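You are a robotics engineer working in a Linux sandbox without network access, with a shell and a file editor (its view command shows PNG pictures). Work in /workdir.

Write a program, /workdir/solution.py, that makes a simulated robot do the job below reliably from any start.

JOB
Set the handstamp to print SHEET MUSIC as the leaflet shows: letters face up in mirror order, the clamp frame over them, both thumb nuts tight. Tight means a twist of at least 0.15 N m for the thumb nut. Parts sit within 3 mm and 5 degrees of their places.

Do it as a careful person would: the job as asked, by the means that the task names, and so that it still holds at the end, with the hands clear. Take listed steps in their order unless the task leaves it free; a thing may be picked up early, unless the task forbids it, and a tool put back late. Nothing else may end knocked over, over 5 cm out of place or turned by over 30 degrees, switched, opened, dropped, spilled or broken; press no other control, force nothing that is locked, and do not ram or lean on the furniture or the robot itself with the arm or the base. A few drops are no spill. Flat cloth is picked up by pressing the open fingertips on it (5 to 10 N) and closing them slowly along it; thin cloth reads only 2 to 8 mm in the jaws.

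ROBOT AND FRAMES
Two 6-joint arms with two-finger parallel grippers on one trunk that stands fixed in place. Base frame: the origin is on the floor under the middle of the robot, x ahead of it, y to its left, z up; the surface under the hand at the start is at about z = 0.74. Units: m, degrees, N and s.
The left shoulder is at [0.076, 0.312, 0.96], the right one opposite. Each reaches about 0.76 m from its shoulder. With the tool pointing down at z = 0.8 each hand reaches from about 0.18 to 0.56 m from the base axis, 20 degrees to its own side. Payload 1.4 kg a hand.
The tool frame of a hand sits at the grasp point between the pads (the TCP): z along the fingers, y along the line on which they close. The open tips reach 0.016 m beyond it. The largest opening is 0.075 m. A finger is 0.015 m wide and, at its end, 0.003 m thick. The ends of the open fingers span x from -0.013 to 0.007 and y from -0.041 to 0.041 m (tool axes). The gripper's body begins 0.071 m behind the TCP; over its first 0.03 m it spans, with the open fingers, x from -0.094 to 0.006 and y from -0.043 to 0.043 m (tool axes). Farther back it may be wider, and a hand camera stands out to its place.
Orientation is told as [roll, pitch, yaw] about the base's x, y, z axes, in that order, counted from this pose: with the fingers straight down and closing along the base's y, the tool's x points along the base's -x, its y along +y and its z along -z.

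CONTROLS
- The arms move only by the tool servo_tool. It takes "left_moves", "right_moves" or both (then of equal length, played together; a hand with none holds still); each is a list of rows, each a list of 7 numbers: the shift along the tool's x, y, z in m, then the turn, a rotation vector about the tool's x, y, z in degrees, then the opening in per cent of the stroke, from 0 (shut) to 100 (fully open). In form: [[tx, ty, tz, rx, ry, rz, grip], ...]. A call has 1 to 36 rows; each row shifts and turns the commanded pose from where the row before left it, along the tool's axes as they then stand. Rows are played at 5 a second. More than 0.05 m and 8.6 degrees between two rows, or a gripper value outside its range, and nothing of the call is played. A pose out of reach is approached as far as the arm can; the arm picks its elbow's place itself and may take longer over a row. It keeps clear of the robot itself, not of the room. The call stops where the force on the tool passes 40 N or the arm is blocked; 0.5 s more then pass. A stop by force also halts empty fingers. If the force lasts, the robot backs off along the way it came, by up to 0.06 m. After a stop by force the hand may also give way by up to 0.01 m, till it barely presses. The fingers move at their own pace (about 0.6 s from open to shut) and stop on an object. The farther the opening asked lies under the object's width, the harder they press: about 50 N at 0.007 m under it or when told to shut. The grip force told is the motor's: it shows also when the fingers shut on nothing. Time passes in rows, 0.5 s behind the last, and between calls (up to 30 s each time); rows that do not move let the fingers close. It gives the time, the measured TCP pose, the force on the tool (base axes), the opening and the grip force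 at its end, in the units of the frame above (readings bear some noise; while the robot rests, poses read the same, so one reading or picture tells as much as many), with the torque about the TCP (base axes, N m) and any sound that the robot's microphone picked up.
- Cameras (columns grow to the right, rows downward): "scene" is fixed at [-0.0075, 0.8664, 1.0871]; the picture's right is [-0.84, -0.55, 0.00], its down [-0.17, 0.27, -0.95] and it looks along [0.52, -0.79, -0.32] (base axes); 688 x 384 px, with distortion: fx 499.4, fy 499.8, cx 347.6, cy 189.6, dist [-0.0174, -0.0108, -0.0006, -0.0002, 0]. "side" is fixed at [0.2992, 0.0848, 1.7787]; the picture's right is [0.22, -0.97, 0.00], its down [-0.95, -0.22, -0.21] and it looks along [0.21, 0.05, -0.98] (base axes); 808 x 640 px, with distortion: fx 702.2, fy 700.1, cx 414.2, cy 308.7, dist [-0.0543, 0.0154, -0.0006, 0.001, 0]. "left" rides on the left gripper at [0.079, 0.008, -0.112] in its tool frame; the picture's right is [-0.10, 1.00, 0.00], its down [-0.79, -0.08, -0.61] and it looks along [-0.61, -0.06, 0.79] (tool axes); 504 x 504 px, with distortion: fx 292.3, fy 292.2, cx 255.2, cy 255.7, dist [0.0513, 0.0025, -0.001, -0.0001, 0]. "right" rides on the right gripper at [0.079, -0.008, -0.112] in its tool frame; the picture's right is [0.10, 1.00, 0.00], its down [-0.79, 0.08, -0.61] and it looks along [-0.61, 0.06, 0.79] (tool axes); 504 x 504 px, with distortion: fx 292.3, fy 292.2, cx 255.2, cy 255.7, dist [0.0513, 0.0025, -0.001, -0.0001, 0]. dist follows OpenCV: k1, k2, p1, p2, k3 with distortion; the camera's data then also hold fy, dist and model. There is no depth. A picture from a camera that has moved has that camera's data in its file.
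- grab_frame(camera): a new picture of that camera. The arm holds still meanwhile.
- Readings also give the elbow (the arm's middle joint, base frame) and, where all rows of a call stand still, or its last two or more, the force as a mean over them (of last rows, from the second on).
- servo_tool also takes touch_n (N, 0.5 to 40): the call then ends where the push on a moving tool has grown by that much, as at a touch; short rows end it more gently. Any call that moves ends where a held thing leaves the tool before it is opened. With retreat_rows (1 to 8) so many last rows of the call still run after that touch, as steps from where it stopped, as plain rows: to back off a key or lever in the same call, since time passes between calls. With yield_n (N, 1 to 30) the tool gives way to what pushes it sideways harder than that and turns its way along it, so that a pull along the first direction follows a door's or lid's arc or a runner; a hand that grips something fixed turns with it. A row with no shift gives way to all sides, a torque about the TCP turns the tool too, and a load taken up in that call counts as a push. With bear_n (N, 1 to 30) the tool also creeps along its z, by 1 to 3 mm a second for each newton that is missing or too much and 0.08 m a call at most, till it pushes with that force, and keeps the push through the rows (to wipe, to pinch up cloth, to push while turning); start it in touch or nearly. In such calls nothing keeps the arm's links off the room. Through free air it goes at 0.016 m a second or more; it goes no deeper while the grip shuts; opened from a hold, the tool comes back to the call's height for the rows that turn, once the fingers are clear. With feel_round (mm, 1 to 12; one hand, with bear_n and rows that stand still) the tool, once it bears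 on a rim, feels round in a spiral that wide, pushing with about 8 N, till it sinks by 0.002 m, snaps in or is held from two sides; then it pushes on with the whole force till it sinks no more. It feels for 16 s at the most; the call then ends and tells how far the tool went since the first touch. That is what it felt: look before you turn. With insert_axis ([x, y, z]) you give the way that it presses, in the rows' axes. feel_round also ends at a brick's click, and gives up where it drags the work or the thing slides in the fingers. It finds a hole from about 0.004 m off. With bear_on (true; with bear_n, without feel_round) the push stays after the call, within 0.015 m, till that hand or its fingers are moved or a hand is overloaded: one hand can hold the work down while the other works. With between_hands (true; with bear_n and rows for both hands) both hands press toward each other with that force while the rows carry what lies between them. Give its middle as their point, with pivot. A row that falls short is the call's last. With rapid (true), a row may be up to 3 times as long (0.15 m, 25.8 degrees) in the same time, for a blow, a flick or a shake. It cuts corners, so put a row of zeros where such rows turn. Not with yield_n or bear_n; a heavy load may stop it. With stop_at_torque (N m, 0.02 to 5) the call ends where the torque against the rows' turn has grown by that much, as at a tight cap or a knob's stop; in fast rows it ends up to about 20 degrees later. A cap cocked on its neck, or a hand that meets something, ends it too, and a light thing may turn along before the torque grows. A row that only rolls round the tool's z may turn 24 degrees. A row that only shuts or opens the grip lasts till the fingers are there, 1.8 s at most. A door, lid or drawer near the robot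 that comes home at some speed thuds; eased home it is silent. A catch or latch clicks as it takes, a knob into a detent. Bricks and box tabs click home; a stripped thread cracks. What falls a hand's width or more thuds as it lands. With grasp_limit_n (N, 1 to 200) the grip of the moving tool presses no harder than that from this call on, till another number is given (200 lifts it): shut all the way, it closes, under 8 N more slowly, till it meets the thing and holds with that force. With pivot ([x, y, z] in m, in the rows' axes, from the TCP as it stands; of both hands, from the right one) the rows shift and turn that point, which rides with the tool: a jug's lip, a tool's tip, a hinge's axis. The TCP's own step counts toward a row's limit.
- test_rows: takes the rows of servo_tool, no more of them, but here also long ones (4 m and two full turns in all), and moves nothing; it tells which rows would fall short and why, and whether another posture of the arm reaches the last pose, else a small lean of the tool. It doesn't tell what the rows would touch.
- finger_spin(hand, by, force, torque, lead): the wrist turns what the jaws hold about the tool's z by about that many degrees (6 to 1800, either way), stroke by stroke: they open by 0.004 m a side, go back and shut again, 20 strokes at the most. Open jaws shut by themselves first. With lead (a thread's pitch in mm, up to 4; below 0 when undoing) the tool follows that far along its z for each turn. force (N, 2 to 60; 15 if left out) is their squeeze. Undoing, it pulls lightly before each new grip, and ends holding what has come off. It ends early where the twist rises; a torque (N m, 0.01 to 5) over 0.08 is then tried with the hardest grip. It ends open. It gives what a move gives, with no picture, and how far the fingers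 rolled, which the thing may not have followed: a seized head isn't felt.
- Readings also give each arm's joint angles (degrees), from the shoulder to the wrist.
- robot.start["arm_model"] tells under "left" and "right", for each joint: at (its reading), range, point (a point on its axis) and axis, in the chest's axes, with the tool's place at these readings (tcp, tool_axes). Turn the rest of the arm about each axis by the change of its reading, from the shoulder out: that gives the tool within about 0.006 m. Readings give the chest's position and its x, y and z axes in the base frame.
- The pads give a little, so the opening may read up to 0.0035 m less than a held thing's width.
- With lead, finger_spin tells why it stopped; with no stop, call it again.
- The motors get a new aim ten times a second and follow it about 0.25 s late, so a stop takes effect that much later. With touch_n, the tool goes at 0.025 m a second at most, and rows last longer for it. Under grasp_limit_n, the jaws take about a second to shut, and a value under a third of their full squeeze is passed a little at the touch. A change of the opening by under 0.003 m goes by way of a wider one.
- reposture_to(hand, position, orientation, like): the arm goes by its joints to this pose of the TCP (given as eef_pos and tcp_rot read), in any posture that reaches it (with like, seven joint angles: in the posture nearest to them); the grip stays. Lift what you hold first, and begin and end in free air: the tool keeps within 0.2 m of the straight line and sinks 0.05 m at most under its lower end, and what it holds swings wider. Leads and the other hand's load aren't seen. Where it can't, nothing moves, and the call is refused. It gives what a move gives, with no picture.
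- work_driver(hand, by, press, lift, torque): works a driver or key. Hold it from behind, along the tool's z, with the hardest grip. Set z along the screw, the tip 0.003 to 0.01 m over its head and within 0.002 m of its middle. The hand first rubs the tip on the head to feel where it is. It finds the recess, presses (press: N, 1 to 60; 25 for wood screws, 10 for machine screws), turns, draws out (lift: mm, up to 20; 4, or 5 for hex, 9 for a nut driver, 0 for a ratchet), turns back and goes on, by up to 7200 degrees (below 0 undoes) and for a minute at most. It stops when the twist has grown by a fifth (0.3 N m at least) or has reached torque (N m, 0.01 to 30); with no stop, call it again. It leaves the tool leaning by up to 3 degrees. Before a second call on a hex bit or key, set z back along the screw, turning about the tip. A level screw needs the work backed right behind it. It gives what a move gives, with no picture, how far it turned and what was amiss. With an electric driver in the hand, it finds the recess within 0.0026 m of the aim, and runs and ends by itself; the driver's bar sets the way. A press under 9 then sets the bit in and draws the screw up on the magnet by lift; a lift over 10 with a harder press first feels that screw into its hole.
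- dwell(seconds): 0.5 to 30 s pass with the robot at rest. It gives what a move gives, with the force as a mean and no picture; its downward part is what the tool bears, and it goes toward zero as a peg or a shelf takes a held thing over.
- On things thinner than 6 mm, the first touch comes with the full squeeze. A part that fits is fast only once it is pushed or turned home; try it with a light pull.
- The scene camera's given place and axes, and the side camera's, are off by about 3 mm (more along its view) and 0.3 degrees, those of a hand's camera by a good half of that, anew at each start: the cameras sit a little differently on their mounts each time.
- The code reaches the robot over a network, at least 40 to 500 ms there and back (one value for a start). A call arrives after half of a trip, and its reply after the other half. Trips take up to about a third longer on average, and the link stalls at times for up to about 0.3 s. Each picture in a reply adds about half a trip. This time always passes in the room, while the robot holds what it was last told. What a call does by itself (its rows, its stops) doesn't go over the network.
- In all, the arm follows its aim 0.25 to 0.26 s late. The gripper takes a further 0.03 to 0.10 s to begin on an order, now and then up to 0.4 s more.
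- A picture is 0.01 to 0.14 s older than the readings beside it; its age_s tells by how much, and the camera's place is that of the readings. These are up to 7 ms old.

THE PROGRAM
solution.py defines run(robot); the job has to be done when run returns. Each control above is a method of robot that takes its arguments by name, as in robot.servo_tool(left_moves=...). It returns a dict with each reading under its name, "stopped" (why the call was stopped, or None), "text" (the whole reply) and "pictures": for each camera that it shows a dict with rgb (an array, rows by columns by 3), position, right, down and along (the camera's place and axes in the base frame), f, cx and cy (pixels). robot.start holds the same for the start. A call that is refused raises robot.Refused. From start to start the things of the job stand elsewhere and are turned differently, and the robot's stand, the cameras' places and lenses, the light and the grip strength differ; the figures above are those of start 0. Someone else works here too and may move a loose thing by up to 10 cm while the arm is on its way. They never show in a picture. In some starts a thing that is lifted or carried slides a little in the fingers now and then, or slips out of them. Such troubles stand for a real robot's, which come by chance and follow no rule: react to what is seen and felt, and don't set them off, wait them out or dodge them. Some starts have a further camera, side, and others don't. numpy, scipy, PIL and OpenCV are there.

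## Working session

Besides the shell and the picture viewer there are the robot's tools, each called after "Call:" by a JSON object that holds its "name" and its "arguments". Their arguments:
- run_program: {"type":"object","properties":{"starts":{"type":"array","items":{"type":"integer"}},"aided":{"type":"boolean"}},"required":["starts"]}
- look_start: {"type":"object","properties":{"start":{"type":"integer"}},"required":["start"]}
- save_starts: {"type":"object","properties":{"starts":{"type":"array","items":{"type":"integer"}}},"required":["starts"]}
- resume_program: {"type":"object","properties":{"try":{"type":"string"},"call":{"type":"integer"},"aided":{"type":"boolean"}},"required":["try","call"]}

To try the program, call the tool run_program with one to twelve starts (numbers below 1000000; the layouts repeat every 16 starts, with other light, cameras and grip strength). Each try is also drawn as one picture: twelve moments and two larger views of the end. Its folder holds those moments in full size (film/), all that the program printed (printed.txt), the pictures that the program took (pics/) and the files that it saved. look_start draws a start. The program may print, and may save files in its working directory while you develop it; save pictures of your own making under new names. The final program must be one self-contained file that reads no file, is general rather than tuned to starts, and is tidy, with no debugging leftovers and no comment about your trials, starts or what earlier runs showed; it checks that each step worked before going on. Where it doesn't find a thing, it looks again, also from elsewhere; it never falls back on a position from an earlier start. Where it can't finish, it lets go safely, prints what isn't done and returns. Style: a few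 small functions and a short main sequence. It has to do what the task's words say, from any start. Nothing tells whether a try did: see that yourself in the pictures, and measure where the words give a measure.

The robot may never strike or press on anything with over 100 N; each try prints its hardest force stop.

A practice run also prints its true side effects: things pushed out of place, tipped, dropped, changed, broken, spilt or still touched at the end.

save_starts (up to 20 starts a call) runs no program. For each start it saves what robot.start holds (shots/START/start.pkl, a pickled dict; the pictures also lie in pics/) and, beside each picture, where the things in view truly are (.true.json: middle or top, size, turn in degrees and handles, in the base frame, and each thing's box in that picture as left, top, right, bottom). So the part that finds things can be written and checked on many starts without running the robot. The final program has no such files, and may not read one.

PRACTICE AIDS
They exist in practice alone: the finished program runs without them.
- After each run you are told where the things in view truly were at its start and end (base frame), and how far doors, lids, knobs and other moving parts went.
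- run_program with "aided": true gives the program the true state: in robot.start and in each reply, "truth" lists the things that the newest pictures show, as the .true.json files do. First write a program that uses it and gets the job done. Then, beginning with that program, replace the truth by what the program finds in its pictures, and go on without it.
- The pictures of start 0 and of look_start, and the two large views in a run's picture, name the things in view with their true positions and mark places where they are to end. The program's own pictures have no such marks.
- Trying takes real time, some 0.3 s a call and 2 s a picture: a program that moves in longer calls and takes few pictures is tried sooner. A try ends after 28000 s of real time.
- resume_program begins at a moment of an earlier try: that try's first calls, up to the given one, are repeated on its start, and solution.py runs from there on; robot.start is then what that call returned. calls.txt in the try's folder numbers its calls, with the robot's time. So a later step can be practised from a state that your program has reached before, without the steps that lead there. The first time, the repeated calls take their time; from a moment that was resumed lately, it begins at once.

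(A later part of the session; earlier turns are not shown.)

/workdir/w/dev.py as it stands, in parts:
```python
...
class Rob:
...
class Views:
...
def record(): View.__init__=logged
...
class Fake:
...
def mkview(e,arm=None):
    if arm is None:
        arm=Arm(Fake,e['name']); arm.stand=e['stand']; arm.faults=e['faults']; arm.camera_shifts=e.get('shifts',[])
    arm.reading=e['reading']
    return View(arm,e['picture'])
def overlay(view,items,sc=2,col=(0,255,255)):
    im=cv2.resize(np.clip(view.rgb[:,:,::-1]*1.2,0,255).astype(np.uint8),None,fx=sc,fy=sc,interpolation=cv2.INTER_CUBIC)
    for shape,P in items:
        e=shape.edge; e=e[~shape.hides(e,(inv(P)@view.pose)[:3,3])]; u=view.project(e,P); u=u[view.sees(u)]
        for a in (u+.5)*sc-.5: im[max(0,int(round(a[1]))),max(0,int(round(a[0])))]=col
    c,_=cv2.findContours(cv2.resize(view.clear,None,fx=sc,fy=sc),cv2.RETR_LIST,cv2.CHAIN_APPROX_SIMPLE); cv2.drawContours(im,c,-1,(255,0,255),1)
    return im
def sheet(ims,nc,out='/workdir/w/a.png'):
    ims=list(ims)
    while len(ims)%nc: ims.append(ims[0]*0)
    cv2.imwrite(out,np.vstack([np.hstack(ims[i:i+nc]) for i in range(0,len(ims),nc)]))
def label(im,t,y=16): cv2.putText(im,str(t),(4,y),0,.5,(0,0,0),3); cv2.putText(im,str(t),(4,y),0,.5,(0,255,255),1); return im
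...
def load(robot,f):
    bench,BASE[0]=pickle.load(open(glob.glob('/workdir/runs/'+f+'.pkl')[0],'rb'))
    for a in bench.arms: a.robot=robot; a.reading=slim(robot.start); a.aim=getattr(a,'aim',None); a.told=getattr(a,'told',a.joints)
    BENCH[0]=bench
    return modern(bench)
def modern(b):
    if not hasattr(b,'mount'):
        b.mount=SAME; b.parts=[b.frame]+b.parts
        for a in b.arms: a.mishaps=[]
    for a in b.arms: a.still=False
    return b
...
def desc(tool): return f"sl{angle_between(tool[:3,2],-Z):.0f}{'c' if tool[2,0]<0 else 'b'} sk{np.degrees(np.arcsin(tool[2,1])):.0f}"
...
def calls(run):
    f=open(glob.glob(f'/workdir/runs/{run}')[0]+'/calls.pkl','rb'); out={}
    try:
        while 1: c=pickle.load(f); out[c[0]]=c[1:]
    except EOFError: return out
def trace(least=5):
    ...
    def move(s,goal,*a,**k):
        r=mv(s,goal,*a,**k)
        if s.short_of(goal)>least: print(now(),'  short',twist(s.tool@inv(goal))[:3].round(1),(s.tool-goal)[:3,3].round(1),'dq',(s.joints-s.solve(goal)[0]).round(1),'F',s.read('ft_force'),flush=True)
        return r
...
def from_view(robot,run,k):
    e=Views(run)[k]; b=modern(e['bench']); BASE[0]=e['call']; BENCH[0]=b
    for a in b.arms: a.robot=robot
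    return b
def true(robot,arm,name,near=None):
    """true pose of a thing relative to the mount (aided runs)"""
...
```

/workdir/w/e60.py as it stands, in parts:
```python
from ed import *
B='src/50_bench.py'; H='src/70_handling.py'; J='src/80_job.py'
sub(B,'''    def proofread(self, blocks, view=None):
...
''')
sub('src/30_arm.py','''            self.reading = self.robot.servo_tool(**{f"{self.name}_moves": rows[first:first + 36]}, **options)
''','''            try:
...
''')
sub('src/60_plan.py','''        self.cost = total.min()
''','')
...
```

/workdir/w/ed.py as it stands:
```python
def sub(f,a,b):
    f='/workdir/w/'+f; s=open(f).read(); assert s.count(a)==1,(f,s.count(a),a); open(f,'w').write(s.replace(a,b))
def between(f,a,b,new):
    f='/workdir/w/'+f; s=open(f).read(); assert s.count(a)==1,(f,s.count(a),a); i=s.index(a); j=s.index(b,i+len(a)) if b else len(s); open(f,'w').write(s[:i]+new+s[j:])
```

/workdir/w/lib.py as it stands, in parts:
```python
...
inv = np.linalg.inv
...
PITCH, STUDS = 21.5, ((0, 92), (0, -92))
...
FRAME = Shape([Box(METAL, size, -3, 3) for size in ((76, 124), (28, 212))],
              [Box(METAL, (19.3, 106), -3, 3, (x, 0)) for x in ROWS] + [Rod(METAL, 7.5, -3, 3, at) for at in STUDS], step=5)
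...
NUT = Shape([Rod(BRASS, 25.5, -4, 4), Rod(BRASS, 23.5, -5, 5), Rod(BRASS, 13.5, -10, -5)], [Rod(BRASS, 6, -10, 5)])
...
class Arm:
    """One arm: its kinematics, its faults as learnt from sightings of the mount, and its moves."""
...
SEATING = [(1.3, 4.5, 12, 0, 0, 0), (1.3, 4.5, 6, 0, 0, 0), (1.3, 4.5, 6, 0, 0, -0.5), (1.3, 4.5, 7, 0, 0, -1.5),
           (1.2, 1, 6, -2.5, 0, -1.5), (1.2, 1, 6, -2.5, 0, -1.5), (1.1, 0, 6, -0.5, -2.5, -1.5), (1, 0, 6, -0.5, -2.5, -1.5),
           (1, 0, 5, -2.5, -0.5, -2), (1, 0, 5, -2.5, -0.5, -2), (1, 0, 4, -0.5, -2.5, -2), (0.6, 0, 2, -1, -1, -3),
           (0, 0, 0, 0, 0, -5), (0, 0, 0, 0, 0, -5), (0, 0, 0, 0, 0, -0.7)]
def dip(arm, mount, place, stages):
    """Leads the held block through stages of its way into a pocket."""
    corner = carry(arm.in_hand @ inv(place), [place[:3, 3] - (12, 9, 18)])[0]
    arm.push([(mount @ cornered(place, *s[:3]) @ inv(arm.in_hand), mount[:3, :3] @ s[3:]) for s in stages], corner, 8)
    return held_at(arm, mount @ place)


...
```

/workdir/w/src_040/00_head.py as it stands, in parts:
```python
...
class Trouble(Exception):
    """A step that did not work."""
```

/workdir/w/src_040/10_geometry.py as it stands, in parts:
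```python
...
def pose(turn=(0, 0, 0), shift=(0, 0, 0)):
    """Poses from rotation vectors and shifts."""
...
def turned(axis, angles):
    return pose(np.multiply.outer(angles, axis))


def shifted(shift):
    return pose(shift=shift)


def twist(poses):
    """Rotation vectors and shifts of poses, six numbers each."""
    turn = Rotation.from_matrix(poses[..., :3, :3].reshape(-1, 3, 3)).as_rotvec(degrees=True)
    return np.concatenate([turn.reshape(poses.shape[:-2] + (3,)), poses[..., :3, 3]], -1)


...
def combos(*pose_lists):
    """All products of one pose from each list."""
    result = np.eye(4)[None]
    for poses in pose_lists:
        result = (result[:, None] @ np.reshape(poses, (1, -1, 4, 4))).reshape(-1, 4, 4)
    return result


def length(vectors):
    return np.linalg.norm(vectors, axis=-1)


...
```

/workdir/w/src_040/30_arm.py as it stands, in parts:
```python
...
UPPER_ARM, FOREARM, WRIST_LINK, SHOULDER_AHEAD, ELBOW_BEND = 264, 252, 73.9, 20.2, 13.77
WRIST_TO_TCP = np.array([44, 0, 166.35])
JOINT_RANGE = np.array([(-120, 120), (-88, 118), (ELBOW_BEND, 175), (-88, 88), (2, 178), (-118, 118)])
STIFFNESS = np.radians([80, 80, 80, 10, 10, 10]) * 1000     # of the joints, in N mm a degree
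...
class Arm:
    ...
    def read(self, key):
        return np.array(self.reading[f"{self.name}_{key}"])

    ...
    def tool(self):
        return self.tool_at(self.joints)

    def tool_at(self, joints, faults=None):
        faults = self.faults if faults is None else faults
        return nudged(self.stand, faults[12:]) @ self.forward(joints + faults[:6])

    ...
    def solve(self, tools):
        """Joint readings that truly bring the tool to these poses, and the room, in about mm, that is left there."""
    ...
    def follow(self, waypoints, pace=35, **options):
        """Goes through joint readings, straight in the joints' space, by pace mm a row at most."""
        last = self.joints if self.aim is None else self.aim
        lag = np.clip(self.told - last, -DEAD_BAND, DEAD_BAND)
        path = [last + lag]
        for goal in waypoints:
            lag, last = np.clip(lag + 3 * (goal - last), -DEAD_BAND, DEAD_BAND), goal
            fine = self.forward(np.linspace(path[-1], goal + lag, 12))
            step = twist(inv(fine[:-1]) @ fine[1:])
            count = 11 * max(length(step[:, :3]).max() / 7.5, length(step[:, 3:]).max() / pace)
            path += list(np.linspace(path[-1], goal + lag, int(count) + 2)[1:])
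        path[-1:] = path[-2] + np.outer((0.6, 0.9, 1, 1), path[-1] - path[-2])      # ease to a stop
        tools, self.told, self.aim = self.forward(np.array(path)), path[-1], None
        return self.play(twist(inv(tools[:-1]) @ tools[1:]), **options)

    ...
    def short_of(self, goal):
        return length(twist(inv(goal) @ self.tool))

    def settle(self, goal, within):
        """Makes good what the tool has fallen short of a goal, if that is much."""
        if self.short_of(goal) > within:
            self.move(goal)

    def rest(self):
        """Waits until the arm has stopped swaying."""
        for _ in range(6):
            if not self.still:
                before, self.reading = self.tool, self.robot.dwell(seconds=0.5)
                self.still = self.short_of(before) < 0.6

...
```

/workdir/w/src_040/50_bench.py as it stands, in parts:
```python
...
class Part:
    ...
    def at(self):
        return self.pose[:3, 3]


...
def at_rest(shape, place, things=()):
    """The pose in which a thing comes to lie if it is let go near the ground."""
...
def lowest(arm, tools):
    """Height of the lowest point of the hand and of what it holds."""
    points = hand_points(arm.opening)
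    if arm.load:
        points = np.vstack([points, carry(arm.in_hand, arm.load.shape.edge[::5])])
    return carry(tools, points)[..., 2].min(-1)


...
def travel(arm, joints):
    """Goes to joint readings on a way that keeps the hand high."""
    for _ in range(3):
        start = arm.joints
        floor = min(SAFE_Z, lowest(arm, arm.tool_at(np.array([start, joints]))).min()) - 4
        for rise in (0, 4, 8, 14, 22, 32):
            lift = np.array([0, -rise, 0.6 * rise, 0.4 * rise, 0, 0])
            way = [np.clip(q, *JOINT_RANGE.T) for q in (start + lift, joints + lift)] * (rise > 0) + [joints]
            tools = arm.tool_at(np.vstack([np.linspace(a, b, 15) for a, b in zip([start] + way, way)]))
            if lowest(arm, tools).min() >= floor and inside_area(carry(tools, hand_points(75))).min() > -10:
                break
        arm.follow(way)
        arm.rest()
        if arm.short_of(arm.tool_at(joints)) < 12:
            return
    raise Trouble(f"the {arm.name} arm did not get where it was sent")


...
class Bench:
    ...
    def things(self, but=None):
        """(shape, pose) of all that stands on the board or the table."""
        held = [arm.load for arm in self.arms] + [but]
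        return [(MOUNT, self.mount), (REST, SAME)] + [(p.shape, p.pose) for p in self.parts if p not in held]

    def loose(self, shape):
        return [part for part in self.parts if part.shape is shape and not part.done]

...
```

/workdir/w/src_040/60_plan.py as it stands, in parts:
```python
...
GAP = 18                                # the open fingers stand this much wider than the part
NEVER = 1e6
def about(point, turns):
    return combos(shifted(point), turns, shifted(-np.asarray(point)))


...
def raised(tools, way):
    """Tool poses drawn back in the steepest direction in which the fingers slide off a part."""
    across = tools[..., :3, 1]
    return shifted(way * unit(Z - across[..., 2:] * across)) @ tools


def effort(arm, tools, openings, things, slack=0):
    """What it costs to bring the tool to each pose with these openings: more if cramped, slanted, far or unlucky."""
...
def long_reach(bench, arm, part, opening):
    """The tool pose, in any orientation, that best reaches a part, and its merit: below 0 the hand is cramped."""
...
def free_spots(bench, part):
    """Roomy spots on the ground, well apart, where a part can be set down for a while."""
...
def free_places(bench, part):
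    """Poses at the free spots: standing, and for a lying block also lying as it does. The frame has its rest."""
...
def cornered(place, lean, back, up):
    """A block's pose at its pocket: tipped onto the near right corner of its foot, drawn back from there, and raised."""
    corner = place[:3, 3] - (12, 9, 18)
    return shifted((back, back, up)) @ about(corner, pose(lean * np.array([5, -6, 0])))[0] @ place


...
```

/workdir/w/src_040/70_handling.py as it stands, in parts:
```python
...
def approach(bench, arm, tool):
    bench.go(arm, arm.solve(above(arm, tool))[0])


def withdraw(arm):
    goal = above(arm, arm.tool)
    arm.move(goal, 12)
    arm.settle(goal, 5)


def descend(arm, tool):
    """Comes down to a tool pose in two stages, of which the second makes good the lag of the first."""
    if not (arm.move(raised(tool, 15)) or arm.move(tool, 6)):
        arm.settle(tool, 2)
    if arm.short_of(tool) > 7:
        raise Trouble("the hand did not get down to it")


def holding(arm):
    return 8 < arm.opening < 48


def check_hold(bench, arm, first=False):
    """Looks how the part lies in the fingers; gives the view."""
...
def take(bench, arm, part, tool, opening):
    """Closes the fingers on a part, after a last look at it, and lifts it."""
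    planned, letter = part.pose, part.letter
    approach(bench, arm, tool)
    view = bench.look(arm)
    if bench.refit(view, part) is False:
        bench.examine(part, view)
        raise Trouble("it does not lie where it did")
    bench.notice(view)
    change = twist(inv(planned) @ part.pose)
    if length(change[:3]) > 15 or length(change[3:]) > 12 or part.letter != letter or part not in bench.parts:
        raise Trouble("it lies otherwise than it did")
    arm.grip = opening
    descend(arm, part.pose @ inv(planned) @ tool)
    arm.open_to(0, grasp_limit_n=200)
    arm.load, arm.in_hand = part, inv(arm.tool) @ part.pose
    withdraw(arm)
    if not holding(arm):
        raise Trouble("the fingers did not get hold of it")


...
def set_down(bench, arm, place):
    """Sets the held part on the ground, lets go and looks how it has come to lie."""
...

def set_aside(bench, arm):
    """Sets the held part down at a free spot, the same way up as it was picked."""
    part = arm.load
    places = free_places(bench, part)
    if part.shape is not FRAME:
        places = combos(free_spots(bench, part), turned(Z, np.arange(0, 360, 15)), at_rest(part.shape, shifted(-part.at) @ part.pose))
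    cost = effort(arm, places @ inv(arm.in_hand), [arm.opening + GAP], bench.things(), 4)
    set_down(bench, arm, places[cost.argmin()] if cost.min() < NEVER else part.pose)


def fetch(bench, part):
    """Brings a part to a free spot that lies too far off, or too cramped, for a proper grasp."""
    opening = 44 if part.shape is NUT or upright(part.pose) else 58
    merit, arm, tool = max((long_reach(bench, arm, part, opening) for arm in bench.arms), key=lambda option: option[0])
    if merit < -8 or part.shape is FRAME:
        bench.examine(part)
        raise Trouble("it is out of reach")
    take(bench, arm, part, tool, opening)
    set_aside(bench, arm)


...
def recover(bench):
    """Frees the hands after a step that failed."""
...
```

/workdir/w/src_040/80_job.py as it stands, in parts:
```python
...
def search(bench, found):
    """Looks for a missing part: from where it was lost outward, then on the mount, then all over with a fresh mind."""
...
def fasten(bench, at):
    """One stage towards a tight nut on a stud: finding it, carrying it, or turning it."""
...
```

View /workdir/w/a.png

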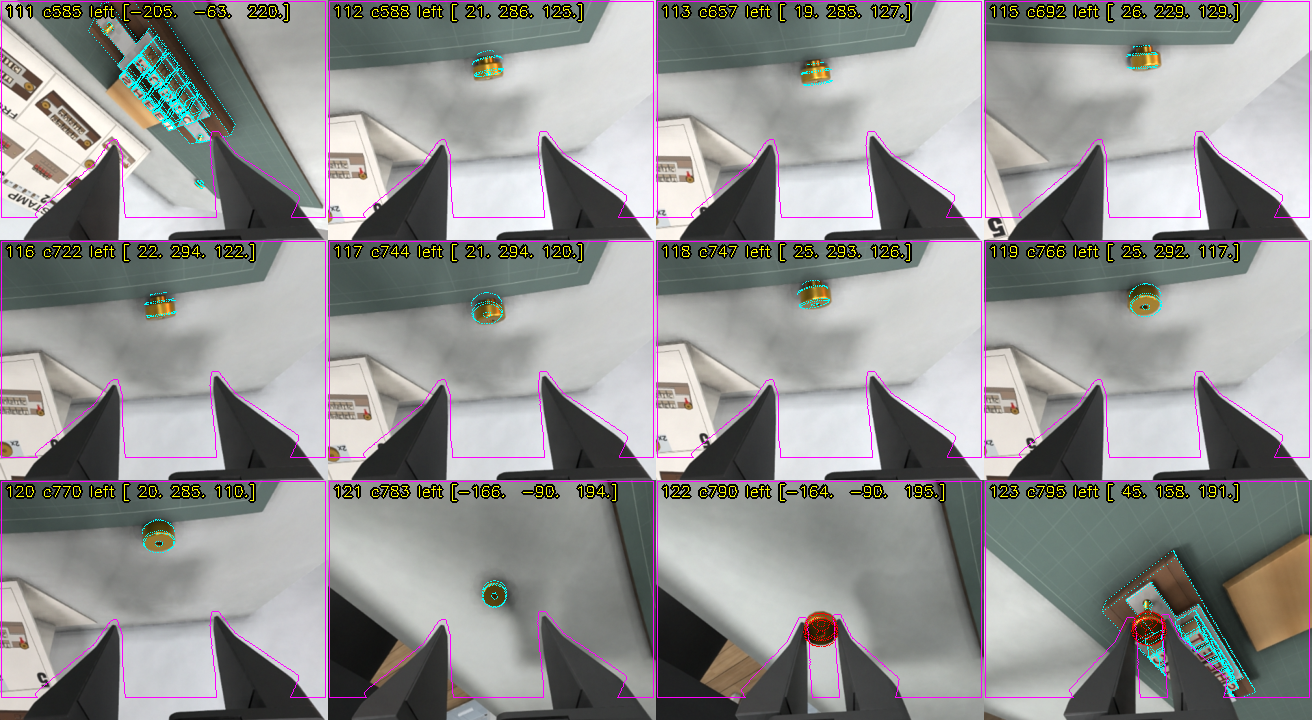

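View /workdir/runs/040_start14/film.png

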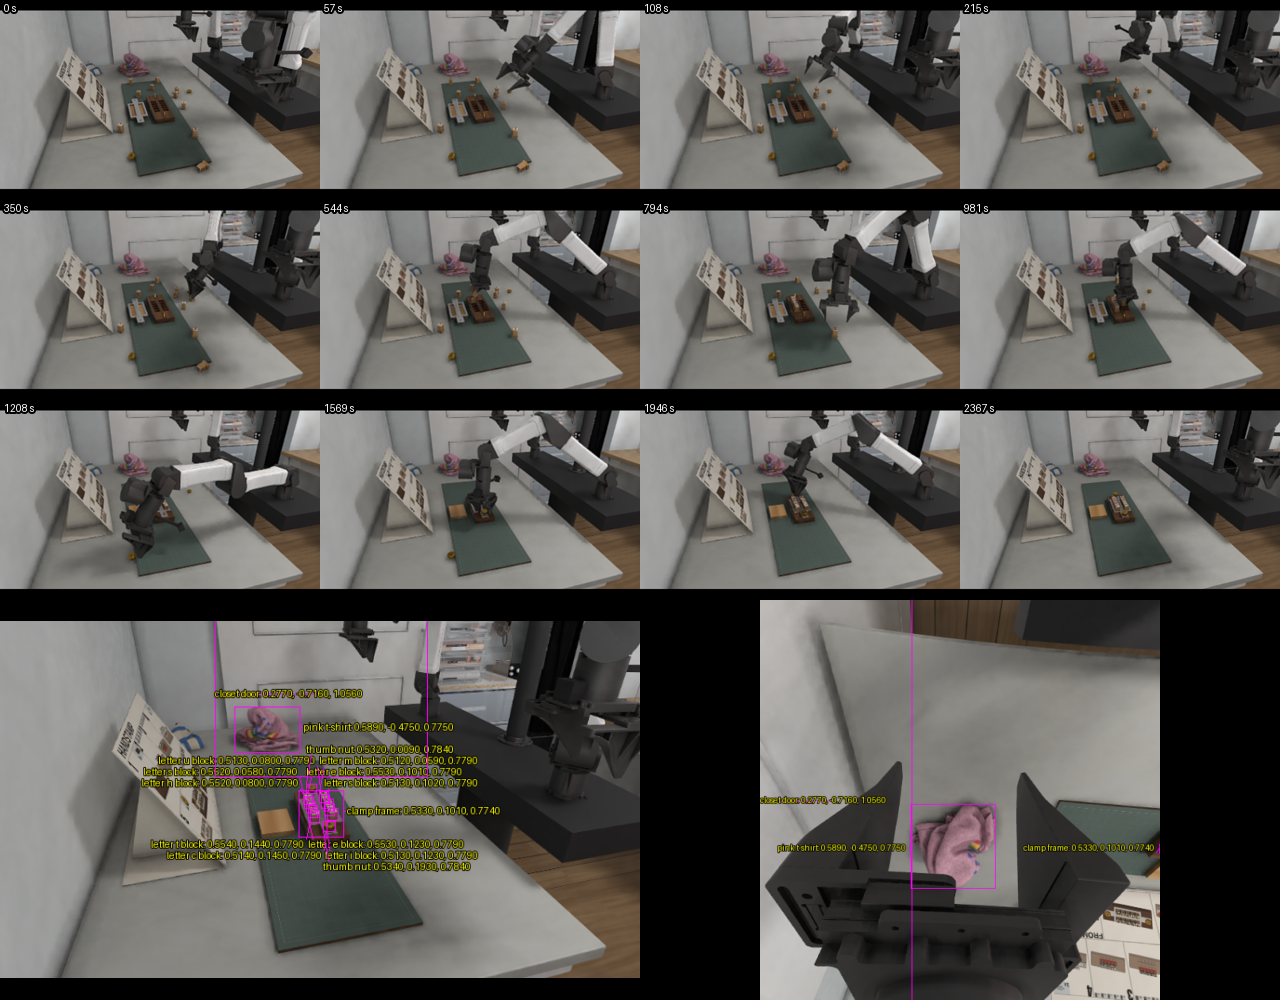

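```bash
cat > /workdir/solution.py <<'EOF'
import os; os.environ['OMP_NUM_THREADS']='1'
import sys; sys.path.insert(0,'/workdir/w')
from dev import *
def run(robot):
    robot=Rob(robot); record(); trace(99); b=load(robot,'040_start14/step12'); arm=b.arms[0]
    pl=Arm.follow
    def follow(s,way,*a,**k):
        r=pl(s,way,*a,**k); g=s.tool_at(np.array(way[-1]))
        print('c',CALLS[0],s.name[0],'goal',np.array(way[-1]).round(1),'dq',(s.joints-way[-1]).round(1),'own',s.read('joint angles')[[1,3,4]],'dx',(s.tool-g)[:3,3].round(1),'z %.0f'%lowest(s,s.tool),'F',s.read('ft_force').round()); return r
    Arm.follow=follow
    for _ in range(2):
        try: fasten(b,STUDS[0]); break
        except Trouble as t: print(t); recover(b)
EOF
grep "step12" /workdir/runs/040_start14/log.txt
```

```text
== step12 call 585 t 1169.6 cpu 89
```

Call:
{"name": "resume_program", "arguments": {"try": "040_start14", "call": 585}}

```text
start 14: the program ran to its end; ended at 1241 s after 44 calls; force stops 0; side effects: none; picture: runs/042_start14/film.png
truly, at the start (base frame, m): letter s block middle [0.396, -0.066, 0.758], turned 177.0 degrees; letter h block middle [0.486, 0.477, 0.749], turned -160.0 degrees; letter e block middle [0.522, -0.122, 0.765], turned -126.0 degrees; letter e block middle [0.417, -0.016, 0.758], turned -42.0 degrees; letter t block middle [0.721, 0.216, 0.758], turned 146.0 degrees; letter m block middle [0.45, 0.325, 0.765], turned 69.0 degrees; letter u block middle [0.608, -0.057, 0.765], turned 154.0 degrees; letter s block middle [0.629, -0.241, 0.765], turned -108.0 degrees; letter i block middle [0.416, 0.104, 0.758], turned 156.0 degrees; letter c block middle [0.469, -0.222, 0.765], turned -62.0 degrees; clamp frame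 middle [0.637, 0.1, 0.764], turned -90.0 degrees; thumb nut middle [0.695, 0.379, 0.75], turned -14.0 degrees; thumb nut middle [0.325, -0.055, 0.747], turned -173.0 degrees; stamp mount middle [0.535, 0.1, 0.768], turned -90.0 degrees
truly, at the end (base frame, m): letter s block middle [0.514, 0.099, 0.779], turned -90.0 degrees; letter h block middle [0.554, 0.077, 0.779], turned 90.0 degrees; letter e block middle [0.554, 0.098, 0.779], turned -90.0 degrees; letter e block middle [0.554, 0.12, 0.779], turned -90.0 degrees; letter t block middle [0.555, 0.141, 0.779], turned -90.0 degrees; letter m block middle [0.514, 0.055, 0.779], turned -90.0 degrees; letter u block middle [0.514, 0.077, 0.779], turned -90.0 degrees; letter s block middle [0.554, 0.055, 0.779], turned -90.0 degrees; letter i block middle [0.514, 0.12, 0.779], turned -90.0 degrees; letter c block middle [0.514, 0.141, 0.779], turned -90.0 degrees; clamp frame middle [0.535, 0.099, 0.774], turned -90.0 degrees; thumb nut middle [0.693, 0.38, 0.748], turned -12.0 degrees; thumb nut middle [0.325, -0.055, 0.747], turned -173.0 degrees; closet door middle [0.277, -0.716, 1.056], slid to 0.88 (shut 0.0, open 0.88); frame rest middle [0.637, 0.099, 0.754], turned -90.0 degrees; stamp project board middle [0.565, 0.099, 0.743], turned -90.0 degrees
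truly, parts that move: closet door slides from 0 (shut) to 880 (open) mm: 880 at the start, 880 to 880 on the way, 880 at the end
.8  0.   2. ] z 66 F [-3. -1.  0.]
c 4 l goal [-6.8 84.3 14.1 53.8 89.5 -6.5] dq [ 0.1 -2.6  5.8 -3.   0.1 -0.3] own [82.2 18.9 51.4] dx [-1.4 -0.8 -2.9] z 10 F [-8. -0.  2.]
c 7 l goal [-6.9 85.9 14.1 52.2 89.5 -6.6] dq [-0.1 -0.3 -0.3 -0.   0.  -0.2] own [85.  14.9 51.6] dx [2.  1.6 5.1] z 4 F [ 1.  1. -0.]
c 10 l goal [-6.9 85.9 14.1 52.2 89.5 -6.6] dq [ 0.1 -1.9  4.  -2.6 -0.1 -0.1] own [84.6 16.6 50.4] dx [ 1.9 -1.2  0.5] z -1 F [-5. -0.  3.]
the hand did not get down to it
c 13 l goal [-6.3 78.8 14.1 59.  89.6 -6.3] dq [ 0.1 -0.6  3.7 -1.4  0.1  0.2] own [78.9 16.3 58.4] dx [ -5.   -1.6 -13.1] z 49 F [ 4.  0. -2.]
c 15 l goal [-6.3 78.8 14.1 59.  89.6 -6.3] dq [-0.1 -3.2  4.4 -2.4 -0.  -0.1] own [75.9 17.7 57.1] dx [ 2.4  1.3 11.4] z 74 F [-4. -0. -0.]
c602 v1 1291s fetch NUT None [160. 280.   7.] up0.74 
c602 v1 1292s take left NUT None [160. 280.   7.] up0.74 sl39c sk0 
c 18 l goal [-8.1 71.4 32.8 38.1 85.2 -4.9] dq [ 0.1  1.  -2.5  1.8  0.2 -0.1] own [72.5 29.9 40.2] dx [ 0.2 -0.1  1.9] z 66 F [-2. -1. -0.]
c 21 l goal [-8.1 73.2 40.5 28.7 85.2 -5. ] dq [-0.1  0.8 -1.1  0.3 -0.2  0.2] own [74.  39.4 29. ] dx [ 0.9  0.9 -2.6] z 12 F [ 1. -1.  0.]
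c 22 l goal [-8.1 74.5 41.2 26.6 85.2 -5. ] dq [ 0.1  0.1  0.8 -0.6  0.1  0.1] own [74.7 41.9 26.1] dx [-1.9 -1.3 -5.3] z -6 F [-3.  1.  2.]
c 24 l goal [-8.1 74.5 41.2 26.6 85.2 -5. ] dq [-0.1  0.2  0.5 -0.4  0.   0. ] own [74.7 41.7 26.2] dx [-1.8  0.6 -4.8] z -5 F [-3. -0. -0.]
c 27 l goal [-8.2 70.4 34.5 37.8 85.1 -4.9] dq [ 0.1  1.2 -0.4  0.4  0.1  0. ] own [71.5 34.2 38.2] dx [ -2.7  -1.4 -11.1] z 53 F [ 1. -0. -1.]
c 29 l goal [-8.2 70.4 34.5 37.8 85.1 -4.9] dq [-0.  -0.4  0.6 -0.2 -0.   0.1] own [70.  35.1 37.7] dx [-0.6 -0.1  0.7] z 65 F [-0. -0. -1.]
c614 v2 1316s set_down [159. 280.   8.] up0.74 sl39c sk0 
c 30 l goal [-8.2 70.4 34.5 37.8 85.1 -4.9] dq [ 0.  -0.5  0.7 -0.4 -0.1  0. ] own [69.9 35.2 37.5] dx [-0.3 -0.4  1. ] z 65 F [ 2. -0. -1.]
c 32 l goal [-8.2 73.6 41.1 28.  85.1 -5. ] dq [-0.1 -0.4 -0.2  0.5 -0.  -0.1] own [73.4 40.5 28.8] dx [0.3 0.7 4.4] z 12 F [-3. -1. -0.]
c 34 l goal [-8.3 74.9 41.6 26.7 85.1 -5. ] dq [ 0.   0.5 -1.5  0.4 -0.   0.1] own [75.3 40.2 27. ] dx [ 3.9 -0.   3.4] z -4 F [-2.  0. -0.]
c 36 l goal [-8.1 71.2 33.1 38.  85.3 -4.8] dq [ 0.1 -0.7  0.6 -0.9 -0.1 -0.1] own [70.7 33.3 37.3] dx [ 2.7 -0.3  5.5] z 70 F [ 4.  1. -1.]
c 38 l goal [-8.1 71.2 33.1 38.  85.3 -4.8] dq [ 0.  -0.4 -0.2  0.1  0.  -0. ] own [70.7 32.9 38.1] dx [ 1.6 -0.1  6.1] z 70 F [13.  3. -1.]
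```

```bash
cd /workdir; sed -n '/step12/,/step13/p' runs/040_start18/log.txt | grep -v "weak\|turn " | cut -c1-135 | sed 's/ [0-9]*s / /; s/  */ /g' | head -48; echo; for s in 13 14 15 16 17 18 19 20 21 23; do echo -n "$s: "; awk '/start_nut/{if(n)printf "%d ",n; n=0; on=1; printf "[%s %s] ",$5,$6} /sink/{if(on)n++} END{print n}' runs/040_start$s/log.txt; done
```

```text
== step12 call 598 t 1183.2 cpu 106
fastening the left nut | n[ 89 -152] n[ 53 351]
c598 v110 take right NUT None [ 89. -152. 10.] up1.00 sl35c sk-0 
c611 v112 held [ -0.6 0.3 -0.7 88. -147.4 68.7] mount [ 0.3 -0.4 -5.5 2.4] R op 24.0
c611 v112 start_nut sl36c sk0 
c616 v113 held [-0. 0.2 -0.4 -1.4 87.9 65. ] mount [ 0.5 0.1 -2.7 0.4] R op 24.0
c618 v113 sink (0, 0, 8) [3.4 4.6 6. ]
c620 v114 held [ 1. -1. -0.3 4.6 95.5 52.7] mount [ 0.8 -0.5 -1.9 -0.3] R op 24.0
c623 v114 sink (0, 0, 8) [0.9 3.3 6.8]
c625 v115 held [ 0.6 -1. 0.2 1.1 95.3 52.2] mount [ 0.7 -1.2 -2.1 0.3] R op 24.0
c628 v115 sink (0, 0, 8) [0.4 1.3 6. ]
c630 v116 held [ 0.1 -0.2 0.1 -1.9 94.9 52.4] mount [ 0.6 0.9 -3.5 -0.1] R op 24.0
c634 v116 sink (0, 0, 8) [-0.2 -0. 5.4]
c636 v117 held [ 0.1 0.1 0.1 -0.3 91.3 51.5] mount [ 0.6 0.8 -3.1 -0.4] R op 24.0
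c639 v117 sink (0, 0, 8) [2.1 2.9 7. ]
c641 v118 held [ 1. -0.9 -0.2 3.1 94.1 52.8] mount [ 0.7 0.1 -2.4 -0.1] R op 24.0
c646 v118 sink (0, 0, 8) [2.1 2.1 6.8]
c648 v119 held [ 0.3 -0.5 -0.3 2.3 93.8 52.6] mount [ 0.8 -0. -2. -0.1] R op 24.0
c651 v119 sink (0, 0, 8) [1.2 3.5 6.8]
c653 v120 held [ 0.6 -0.7 0.1 1.9 94.7 52.5] mount [ 0.8 -0.5 -1.6 -0.3] R op 24.0
c658 v120 sink (0, 0, 8) [0.6 2.8 6.9]
c660 v121 held [ 0.7 -0.5 0.2 0.7 95.2 52.3] mount [ 0.9 -0.4 -1.9 0.3] R op 24.0
c664 v121 sink (0, 0, 8) [1.8 3.1 5.9]
c666 v122 held [ 0.7 -0.5 -0.1 1.4 96.1 52.2] mount [ 0.8 0.1 -2.9 0.2] R op 24.0
c671 v122 sink (0, 0, 8) [1.9 1.8 6.3]
c673 v123 held [ 0.4 -0.8 0.3 0.9 94.2 52.3] mount [ 0.7 0.9 -3.2 0.2] R op 24.0
c676 v123 sink (0, 0, 8) [2.3 2.1 6. ]
c678 v124 held [ 0.6 -0.5 0.1 2.2 94.1 52.5] mount [ 0.7 0.8 -3.2 -0.2] R op 24.0
c681 v124 sink (0, 0, 8) [ 0.8 -0.5 6.3]
c681 v124 fastening the left nut: it did not go onto its stud
c682 v124 set_down [-210. -140. 3.] up1.00 sl35c sk0 
c694 v126 take left NUT None [ 53. 351. 10.] up0.97 sl1c sk-1 
c705 v127 STOP stopped in row 8 (left hand): the held thing left the tool; the commanded pose is now the measured one
c709 v127 fastening the left nut: the fingers did not get hold of it
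c710 v127 take left NUT None [-210. -139. 3.] up1.00 sl0b sk-0 
c721 v129 held [ 0. 1.2 29.1 -212.1 -132.4 73.1] mount [ 0.8 1.7 -2.3 0.1] - op 24.2
c721 v129 start_nut sl1b sk1 
c726 v130 held [-0.8 0.3 0. -1.7 91.9 68.5] mount [ 0.4 0.7 -2.1 0.3] R op 24.2
c728 v130 sink (0, 0, 8) [1.3 0.3 4.2]
c730 v131 held [-0. -0.5 -0.1 1.2 92.9 50.6] mount [ 0.3 0.6 -3. -0.3] - op 24.2
c733 v131 sink (0, 0, 8) [ 1.2 -0. 4.6]
c735 v132 held [-0.3 -0.6 0.3 1.2 91.8 50.4] mount [ 0.4 0.7 -2.9 -0.3] - op 24.2
c738 v132 sink (0, 0, 8) [ 0.1 -0.8 1.4]
c740 v133 held [-0.7 -0.1 0.2 -0. 91.3 46.2] mount [ 0.3 0.7 -2.7 0.3] - op 24.2
c865 v149 HEIGHT nut 39.263188517251486
== step13 call 868 t 1774.7 cpu 171

13: [sl2c sk2] 2 [sl50c sk-1] 3
14: [sl2c sk1] 1 [sl46c sk2] 1
15: [sl2c sk2] 1 [sl6b sk2] 2
16: [sl2b sk1] 2 [sl19c sk0] 1
17: [sl0b sk0] 4 [sl5b sk0] 2
18: [sl36c sk0] 12 [sl1b sk1] 3 [sl18c sk0] 1
19: [sl2b sk-2] 1 [sl8b sk3] 5
20: [sl1b sk1] 1 [sl1c sk-1] 5
21: [sl3c sk3] 2 [sl31c sk-0] 1
23: [sl11c sk1] 2 [sl19c sk1] 1
```

```bash
cd /workdir; cat > w/t63.py <<'EOF'
import glob,re,sys
import numpy as np
rows=[]
for f in sorted(glob.glob(f'/workdir/runs/{sys.argv[1]}/log.txt')):
    arm=None;cur=None
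    for l in open(f):
        w=l.split()
        if len(w)>4 and w[3]=='take': arm=w[4]
        if len(w)>4 and w[3]=='seat_block':
            cur=dict(run=f.split('/')[3],call=w[0],arm=arm,at=[float(x) for x in re.search(r'\[(.*?)\]',l).group(1).split()][:2],sl=w[-2],sk=w[-1],dips=[]); rows.append(cur)
        if len(w)>4 and w[3]=='dip': cur['dips'].append([float(x) for x in re.search(r'\[(.*?)\]',l).group(1).split()])
print(len(rows),'seatings; first try',sum(r['dips'][0][2]<5 for r in rows if r['dips']))
for r in rows:
    if len(r['dips'])>1 or r['dips'] and r['dips'][0][2]>3.5: print(*r.values())
import collections
for lo,hi in ((0,10),(10,20),(20,30),(30,40),(40,70)):
  for side in 'cb':
    s=[r for r in rows if lo<=int(r['sl'][2:-1])<hi and r['dips'] and r['sl'][-1]==side]
    if s: print(lo,hi,side,len(s),sum(r['dips'][0][2]<5 for r in s),np.mean([r['dips'][-1] for r in s if r['dips'][-1][2]<5],0).round(1))
EOF
python3 w/t63.py '040_*'; for s in 13 14 15 16 17 18 19 20 21 23; do echo -n "$s: "; sed -n '/step11/,/step12/p' runs/040_start$s/log.txt | awk '/seat_frame/{printf "[%s %s] ",$5,$6} /sink/{gsub(/\]/,""); printf "%s ",$NF} /held/{gsub(/[\[\]]/," "); printf "H(%s,%s,%s) ",$5,$6,$10} END{print ""}'; done
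```

```text
120 seatings; first try 110
040_start14 c135 right [20.0, -43.0] sl40c sk-0 [[0.8, 1.4, 9.7], [2.2, 2.1, 11.0], [2.7, 2.8, 11.9]]
040_start14 c193 left [20.0, -43.0] sl25c sk-1 [[0.8, -0.3, 8.6], [-1.3, 1.2, 0.4]]
040_start14 c327 left [20.0, 22.0] sl35c sk-0 [[2.0, 0.5, 9.5], [-0.1, 3.0, 0.7]]
040_start14 c379 left [20.0, 43.0] sl5b sk-1 [[1.3, 1.1, 7.1], [-1.3, 2.0, -1.0]]
040_start17 c127 right [20.0, -43.0] sl26c sk0 [[-1.0, 0.9, 8.7], [-0.7, 0.6, 9.3], [2.2, 0.4, 11.2]]
040_start18 c326 left [-20.0, -43.0] sl34c sk0 [[0.8, -0.8, 8.7], [1.8, -0.5, 9.6], [3.1, -1.7, 9.9]]
040_start21 c321 left [-20.0, -22.0] sl46c sk0 [[-4.0, -2.5, 7.3], [-0.2, 0.6, -0.9]]
040_start22 c338 left [-20.0, -43.0] sl44c sk1 [[1.1, -0.2, 8.2], [2.8, -1.0, 9.1], [3.9, -2.1, 10.8]]
040_start22 c594 left [-20.0, 22.0] sl41c sk0 [[1.9, 1.2, 7.5], [-1.1, 1.5, -0.9]]
040_start24 c288 left [-20.0, -43.0] sl21c sk-1 [[1.6, -0.4, 8.6], [-1.2, 1.2, 0.4]]
0 10 c 23 23 [-0.4  1.3 -1.9]
0 10 b 37 36 [-0.3  1.5 -2. ]
10 20 c 7 7 [-0.6  0.6 -1.5]
10 20 b 5 5 [-0.1  1.6 -1.2]
20 30 c 26 23 [-0.6  0.6 -1.5]
30 40 c 11 9 [-0.7  1.6 -0.8]
40 70 c 11 7 [-0.5  1.1 -1. ]
13: H(-0.2,-2.2,76.3) [sl7b sk2] H(0.5,1.2,60.7) 26.5 20. 11.5 10.1 9. 5.9 2.7 H(0.7,-0.1,28.9) 
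14: H(1.2,-1.3,74.8) [sl15b sk-15] H(-0.6,0.6,65.3) 27.1 20.9 12. 9.5 9.8 8. 8. H(0.3,-0.8,34.3) 
15: H(0.1,-0.,72.5) [sl7b sk-1] H(0.5,-0.2,58.9) 27.6 20.7 12.7 10.4 10. 5.8 3.8 H(0.5,-0.4,30.3) 
16: H(0.6,0.3,73.3) [sl9c sk-9] H(0.1,-0.9,62.7) 28.7 26.1 26.3 26.3 26.8 26.7 H(0.2,-0.4,62.) 29.3 23.8 16.7 12.4 11.5 8.5 3.5 H(0.7,-0.8,30.2) 
17: H(1.,-1.5,71.3) [sl21b sk-14] H(-0.3,0.6,65.1) 29.6 22.8 12.9 11.6 10.6 9.9 10.2 H(-0.5,-0.7,36.6) 
18: H(0.4,-0.9,78.3) [sl11b sk-7] H(1.7,-2.9,58.1) 29.5 27.7 27.4 28.3 28.4 28.1 H(0.1,-0.9,62.3) 29. 26.9 26.5 27.2 27.1 26.6 H(0.,-0.4,61.3) 26.9 20. 17.2 9.7 8.5 6.5 6.8 H(-0.2,-0.7,33.9) 
19: H(0.8,-0.5,71.3) [sl8b sk-8] H(-0.1,-0.7,62.1) 28.8 22. 12.4 11.5 11.1 6. 3.2 H(0.5,-0.4,29.7) 
20: H(0.7,0.3,69.4) [sl16b sk-16] H(-0.1,-0.1,63.2) 29.5 22.6 17. 12.2 10.8 7.6 4.8 H(0.2,-0.4,31.8) 
21: H(-0.4,-3.1,73.5) [sl16b sk6] H(0.3,-0.6,65.2) 30. 23. 11.9 11.6 12.7 7.4 4.2 H(-0.3,0.5,30.2) 
23: H(0.3,-0.6,72.1) [sl8b sk-8] H(0.1,-0.3,62.6) 29.2 26.9 26.7 27. 27.4 27.8 H(0.3,0.1,60.9) 28.2 26.6 26.7 26.6 26.3 26.5 H(0.2,0.1,60.7) 28.6 22.4 13. 11.7 8.8 7.1 1.5 H(1.,-0.3,27.4) 
```

```bash
cd /workdir/w
grep -B2 "does not lie well" ../runs/040_start24/log.txt | cut -c1-120; cat > t64.py <<'EOF'
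from dev import *
ims=[]
for run,k in (('040_start23',40),('040_start24',57),('040_start16',123),('040_start22',55)):
    V=Views(run)
    for j in (k-1,k):
        e=V[j]; v=mkview(e); arm=v.arm; b=e['bench']
        items=[(getattr(lib,e['load'][0]),arm.tool@e['load'][1])] if e['load'] else [(p.shape,p.pose) for p in b.parts]
        ims.append(label(overlay(v,items,1)[:340,90:420],f"{run[4:]} {j} c{e['call']} op{arm.opening:.1f}"))
sheet(ims,4)
EOF
OMP_NUM_THREADS=1 python3 t64.py
```

```text
setting the letter M | f[102   0] U[177  25] I[ 69 219] n[-99 191] M[ 49 356] C[ -86 -273] n[  19 -362] b[ -19 -388]
c256 v56 678s take left BLOCK M [ 49. 356.  17.] up1.00 sl25c sk-0 
c269 v58 697s setting the letter M: it does not lie well in the fingers
```

View /workdir/w/a.png

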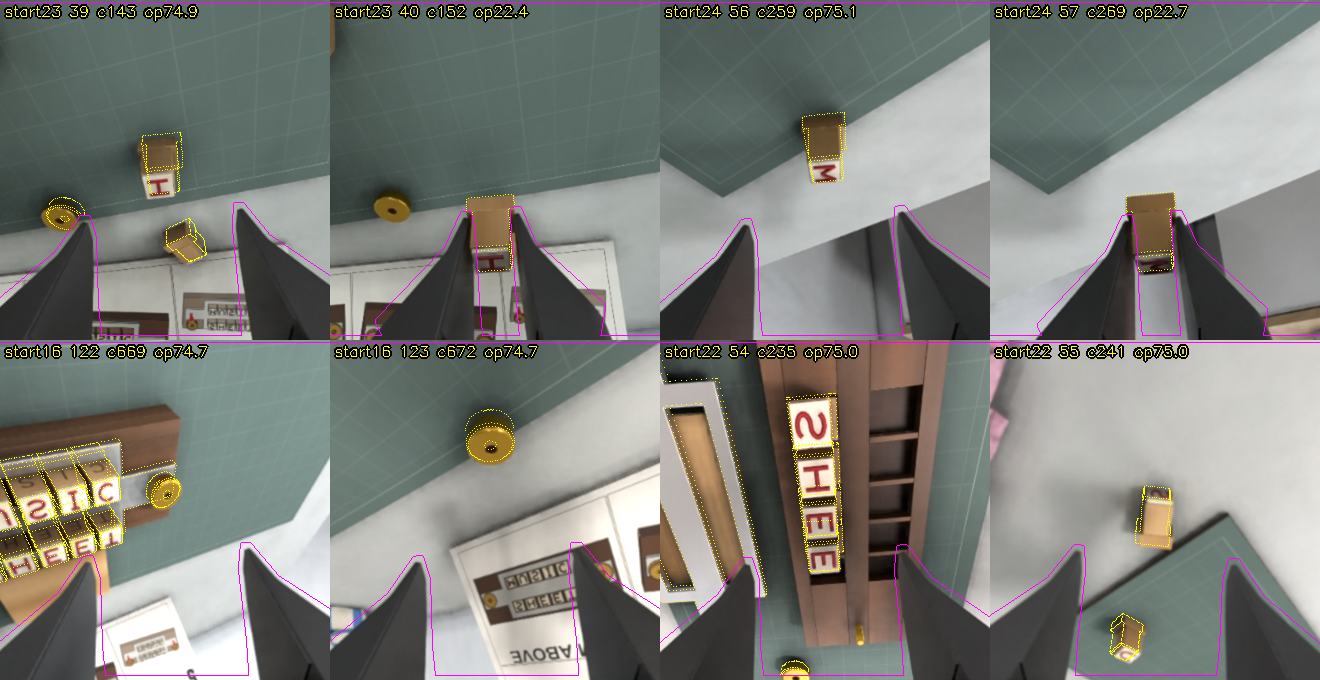

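```bash
cd /workdir/w; cat > e61.py <<'EOF'
from ed import *
A='src/30_arm.py'; B='src/50_bench.py'; P='src/60_plan.py'; H='src/70_handling.py'; J='src/80_job.py'
between(A,'    def settle(','    def rest(','''    def settle(self, goal, within):
        """Makes good what the tool has fallen short of a goal, if that is much."""
        for _ in range(3):
            if self.short_of(goal) > within:
                self.move(goal)

''')
sub(A,'''        for goal in waypoints:
''','''        for goal in np.clip(waypoints, *JOINT_RANGE.T):
''')
sub(A,'(ELBOW_BEND, 175)','(ELBOW_BEND + 7, 175)')
sub(B,'''way = [np.clip(q, *JOINT_RANGE.T) for q in (start + lift, joints + lift)] * (rise > 0) + [joints]''','''way = [start + lift, joints + lift] * (rise > 0) + [joints]''')
between(H,'def descend(','def holding','''def descend(arm, tool):
    """Comes down to a tool pose in stages, each of which makes good the lag of the one before."""
    if not (arm.move(raised(tool, 15)) or arm.move(raised(tool, 3), 6)):
        arm.settle(tool, 2)
    if arm.short_of(tool) > 7:
        raise Trouble("the hand did not get down to it")


''')
sub(H,'''    change = twist(inv(planned) @ part.pose)
    if length(change[:3]) > 15 or length(change[3:]) > 12 or part.letter != letter or part not in bench.parts:
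        raise Trouble("it lies otherwise than it did")
    arm.grip = opening
    descend(arm, part.pose @ inv(planned) @ tool)
''','''    turn, shift = twist(part.pose @ inv(planned))[:3], part.at - planned[:3, 3]
    tool = shifted(shift) @ about(planned[:3, 3], pose(turn * Z * (part.shape is not NUT)))[0] @ tool
    changed = length(turn) > 15 or length(shift) > 12 or part.letter != letter
    if changed or part not in bench.parts or arm.solve(tool)[1] < -6:
        raise Trouble("it lies otherwise than it did")
    arm.grip = opening
    descend(arm, tool)
''')
between(H,'def set_aside(','def fetch','''def set_aside(bench, arm):
    """Sets the held part down at a free spot, the same way up as it was picked, and leaning if the hand needs that."""
    part, leans = arm.load, np.arange(-40, 41, 8)
    places = free_places(bench, part)
    if part.shape is not FRAME:
        places = combos(free_spots(bench, part), turned(Z, np.arange(0, 360, 15)), at_rest(part.shape, shifted(-part.at) @ part.pose))
    leaning = places[:, None] @ pose(np.outer(leans, arm.in_hand[1, :3]))
    bottoms = [(poses[..., 2, :] @ np.c_[part.shape.edge, np.ones(len(part.shape.edge))].T).min(-1) for poses in (places, leaning)]
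    leaning[..., 2, 3] += bottoms[0][:, None] - bottoms[1]
    for slack in (0, 4, 12):
        cost = effort(arm, leaning @ inv(arm.in_hand), [arm.opening + GAP], bench.things(), slack) + (leans / 6) ** 2
        if cost.min() < NEVER:
            return set_down(bench, arm, leaning.reshape(-1, 4, 4)[cost.argmin()])
    set_down(bench, arm, part.pose)


''')
EOF
python3 e61.py; python3 build.py; grep -n "seat_block" ../runs/040_start17/log.txt ../runs/040_start14/log.txt | head -30 | grep -- "-43"; grep -B1 "c127.*seat_block" ../runs/040_start17/log.txt; cat > t65.py <<'EOF'
from dev import *
# set_aside planning on the two cases that found no place
for run,k,held in (('040_start24',65,pose((8.5,8.8,-138.2),(172.3,22.8,85.2))),):
    e=Views(run)[k]; b=modern(e['bench']); arm=b.arms[0]; arm.in_hand=inv(arm.tool)@held
    lib.set_down=lambda b,arm,place:print(twist(place).round(1),place[2,2],desc(place@inv(arm.in_hand)),arm.solve(place@inv(arm.in_hand)))
    t=time.time(); set_aside(b,arm); print(time.time()-t)
e=Views('040_start14')[116]; b=modern(e['bench']); arm=b.arms[0]; nut=min(b.loose(NUT),key=lambda p:-p.at[0])
m,arm,tool=long_reach(b,arm,nut,44); print(m,desc(tool),arm.solve(tool)); arm.load=nut; arm.in_hand=inv(tool)@nut.pose; set_aside(b,arm)
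EOF
OMP_NUM_THREADS=1 python3 t65.py
```

```text
1676 lines
../runs/040_start17/log.txt:6:c127 v38 720s seat_block [ 20. -43.  32.] sl26c sk0 
../runs/040_start17/log.txt:17:c174 v46 845s seat_block [ 20. -43.  32.] sl25c sk0 
../runs/040_start17/log.txt:56:c322 v69 1232s seat_block [-20. -43.  32.] sl29c sk0 
../runs/040_start14/log.txt:5:c135 v40 472s seat_block [ 20. -43.  32.] sl40c sk-0 
../runs/040_start14/log.txt:16:c193 v48 632s seat_block [ 20. -43.  32.] sl25c sk-1 
../runs/040_start14/log.txt:68:c409 v82 1294s seat_block [-20. -43.  32.] sl16c sk0 
c127 v38 720s   held [  -0.5    1.1   27.1 -195.5   37.2   83. ] mount [-0.1  1.  -0.7 -0.2] R op 17.2
c127 v38 720s seat_block [ 20. -43.  32.] sl26c sk0 
[  -5.     8.4 -122.3 -170.  -100.    12.1] 0.9902691836746407 sl51c sk-1 (array([ 53.19,  35.94, 125.69, -30.43, 105.13,  13.85]), array(101.59))
0.03858208656311035
9.3929154159054 sl39c sk1 (array([-8.09, 75.43, 39.87, 27.21, 85.57, -4.89]), array(26.08))
[  20.4   27.4  -70.4 -170.   -40.     5.1] 0.8482395968878399 sl49c sk2 (array([ 26.83,  30.63, 137.71, -26.13,  57.3 , -34.12]), array(111.86))
```

```bash
cat > /workdir/solution.py <<'EOF'
import os; os.environ['OMP_NUM_THREADS']='1'
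import sys; sys.path.insert(0,'/workdir/w')
from dev import *
def run(robot):
    robot=Rob(robot); b=from_view(robot,'040_start17',37); arm=[a for a in b.arms if a.load][0]; arm.still=False
    check_hold(b,arm,True); place=shifted((20,-43,32))
    place=min((place,place@turned(Z,180)),key=lambda p:-arm.solve(p@inv(arm.in_hand))[1]); print(desc(place@inv(arm.in_hand)))
    def start():
        approach(b, arm, b.mount @ cornered(place, 1.3, 4.5, 8) @ inv(arm.in_hand))
        mount = check_hold(b, arm).mount
        arm.move(mount @ cornered(place, 1.3, 4.5, 20) @ inv(arm.in_hand), 10); return mount
    def tr(mount,s):
        want=cornered(place,*s[:3]); got=inv(mount)@arm.tool@arm.in_hand
        print(s,'want',want[:3,3].round(1),'read',got[:3,3].round(1),twist(got@inv(place))[:3].round(1),'true',true(robot,arm,'letter s'))
    m=start(); print('A',dip(arm,m,place,SEATING[:-1])); tr(m,SEATING[-2]); withdraw(arm)
    for upto in (4,6,8,11):
        m=start(); dip(arm,m,place,SEATING[:upto]); tr(m,SEATING[upto-1]); withdraw(arm)
    m=start()
    for s in SEATING[:-1]: dip(arm,m,place,[s]); tr(m,s)
    withdraw(arm)
EOF
```

```text
(no output)
```

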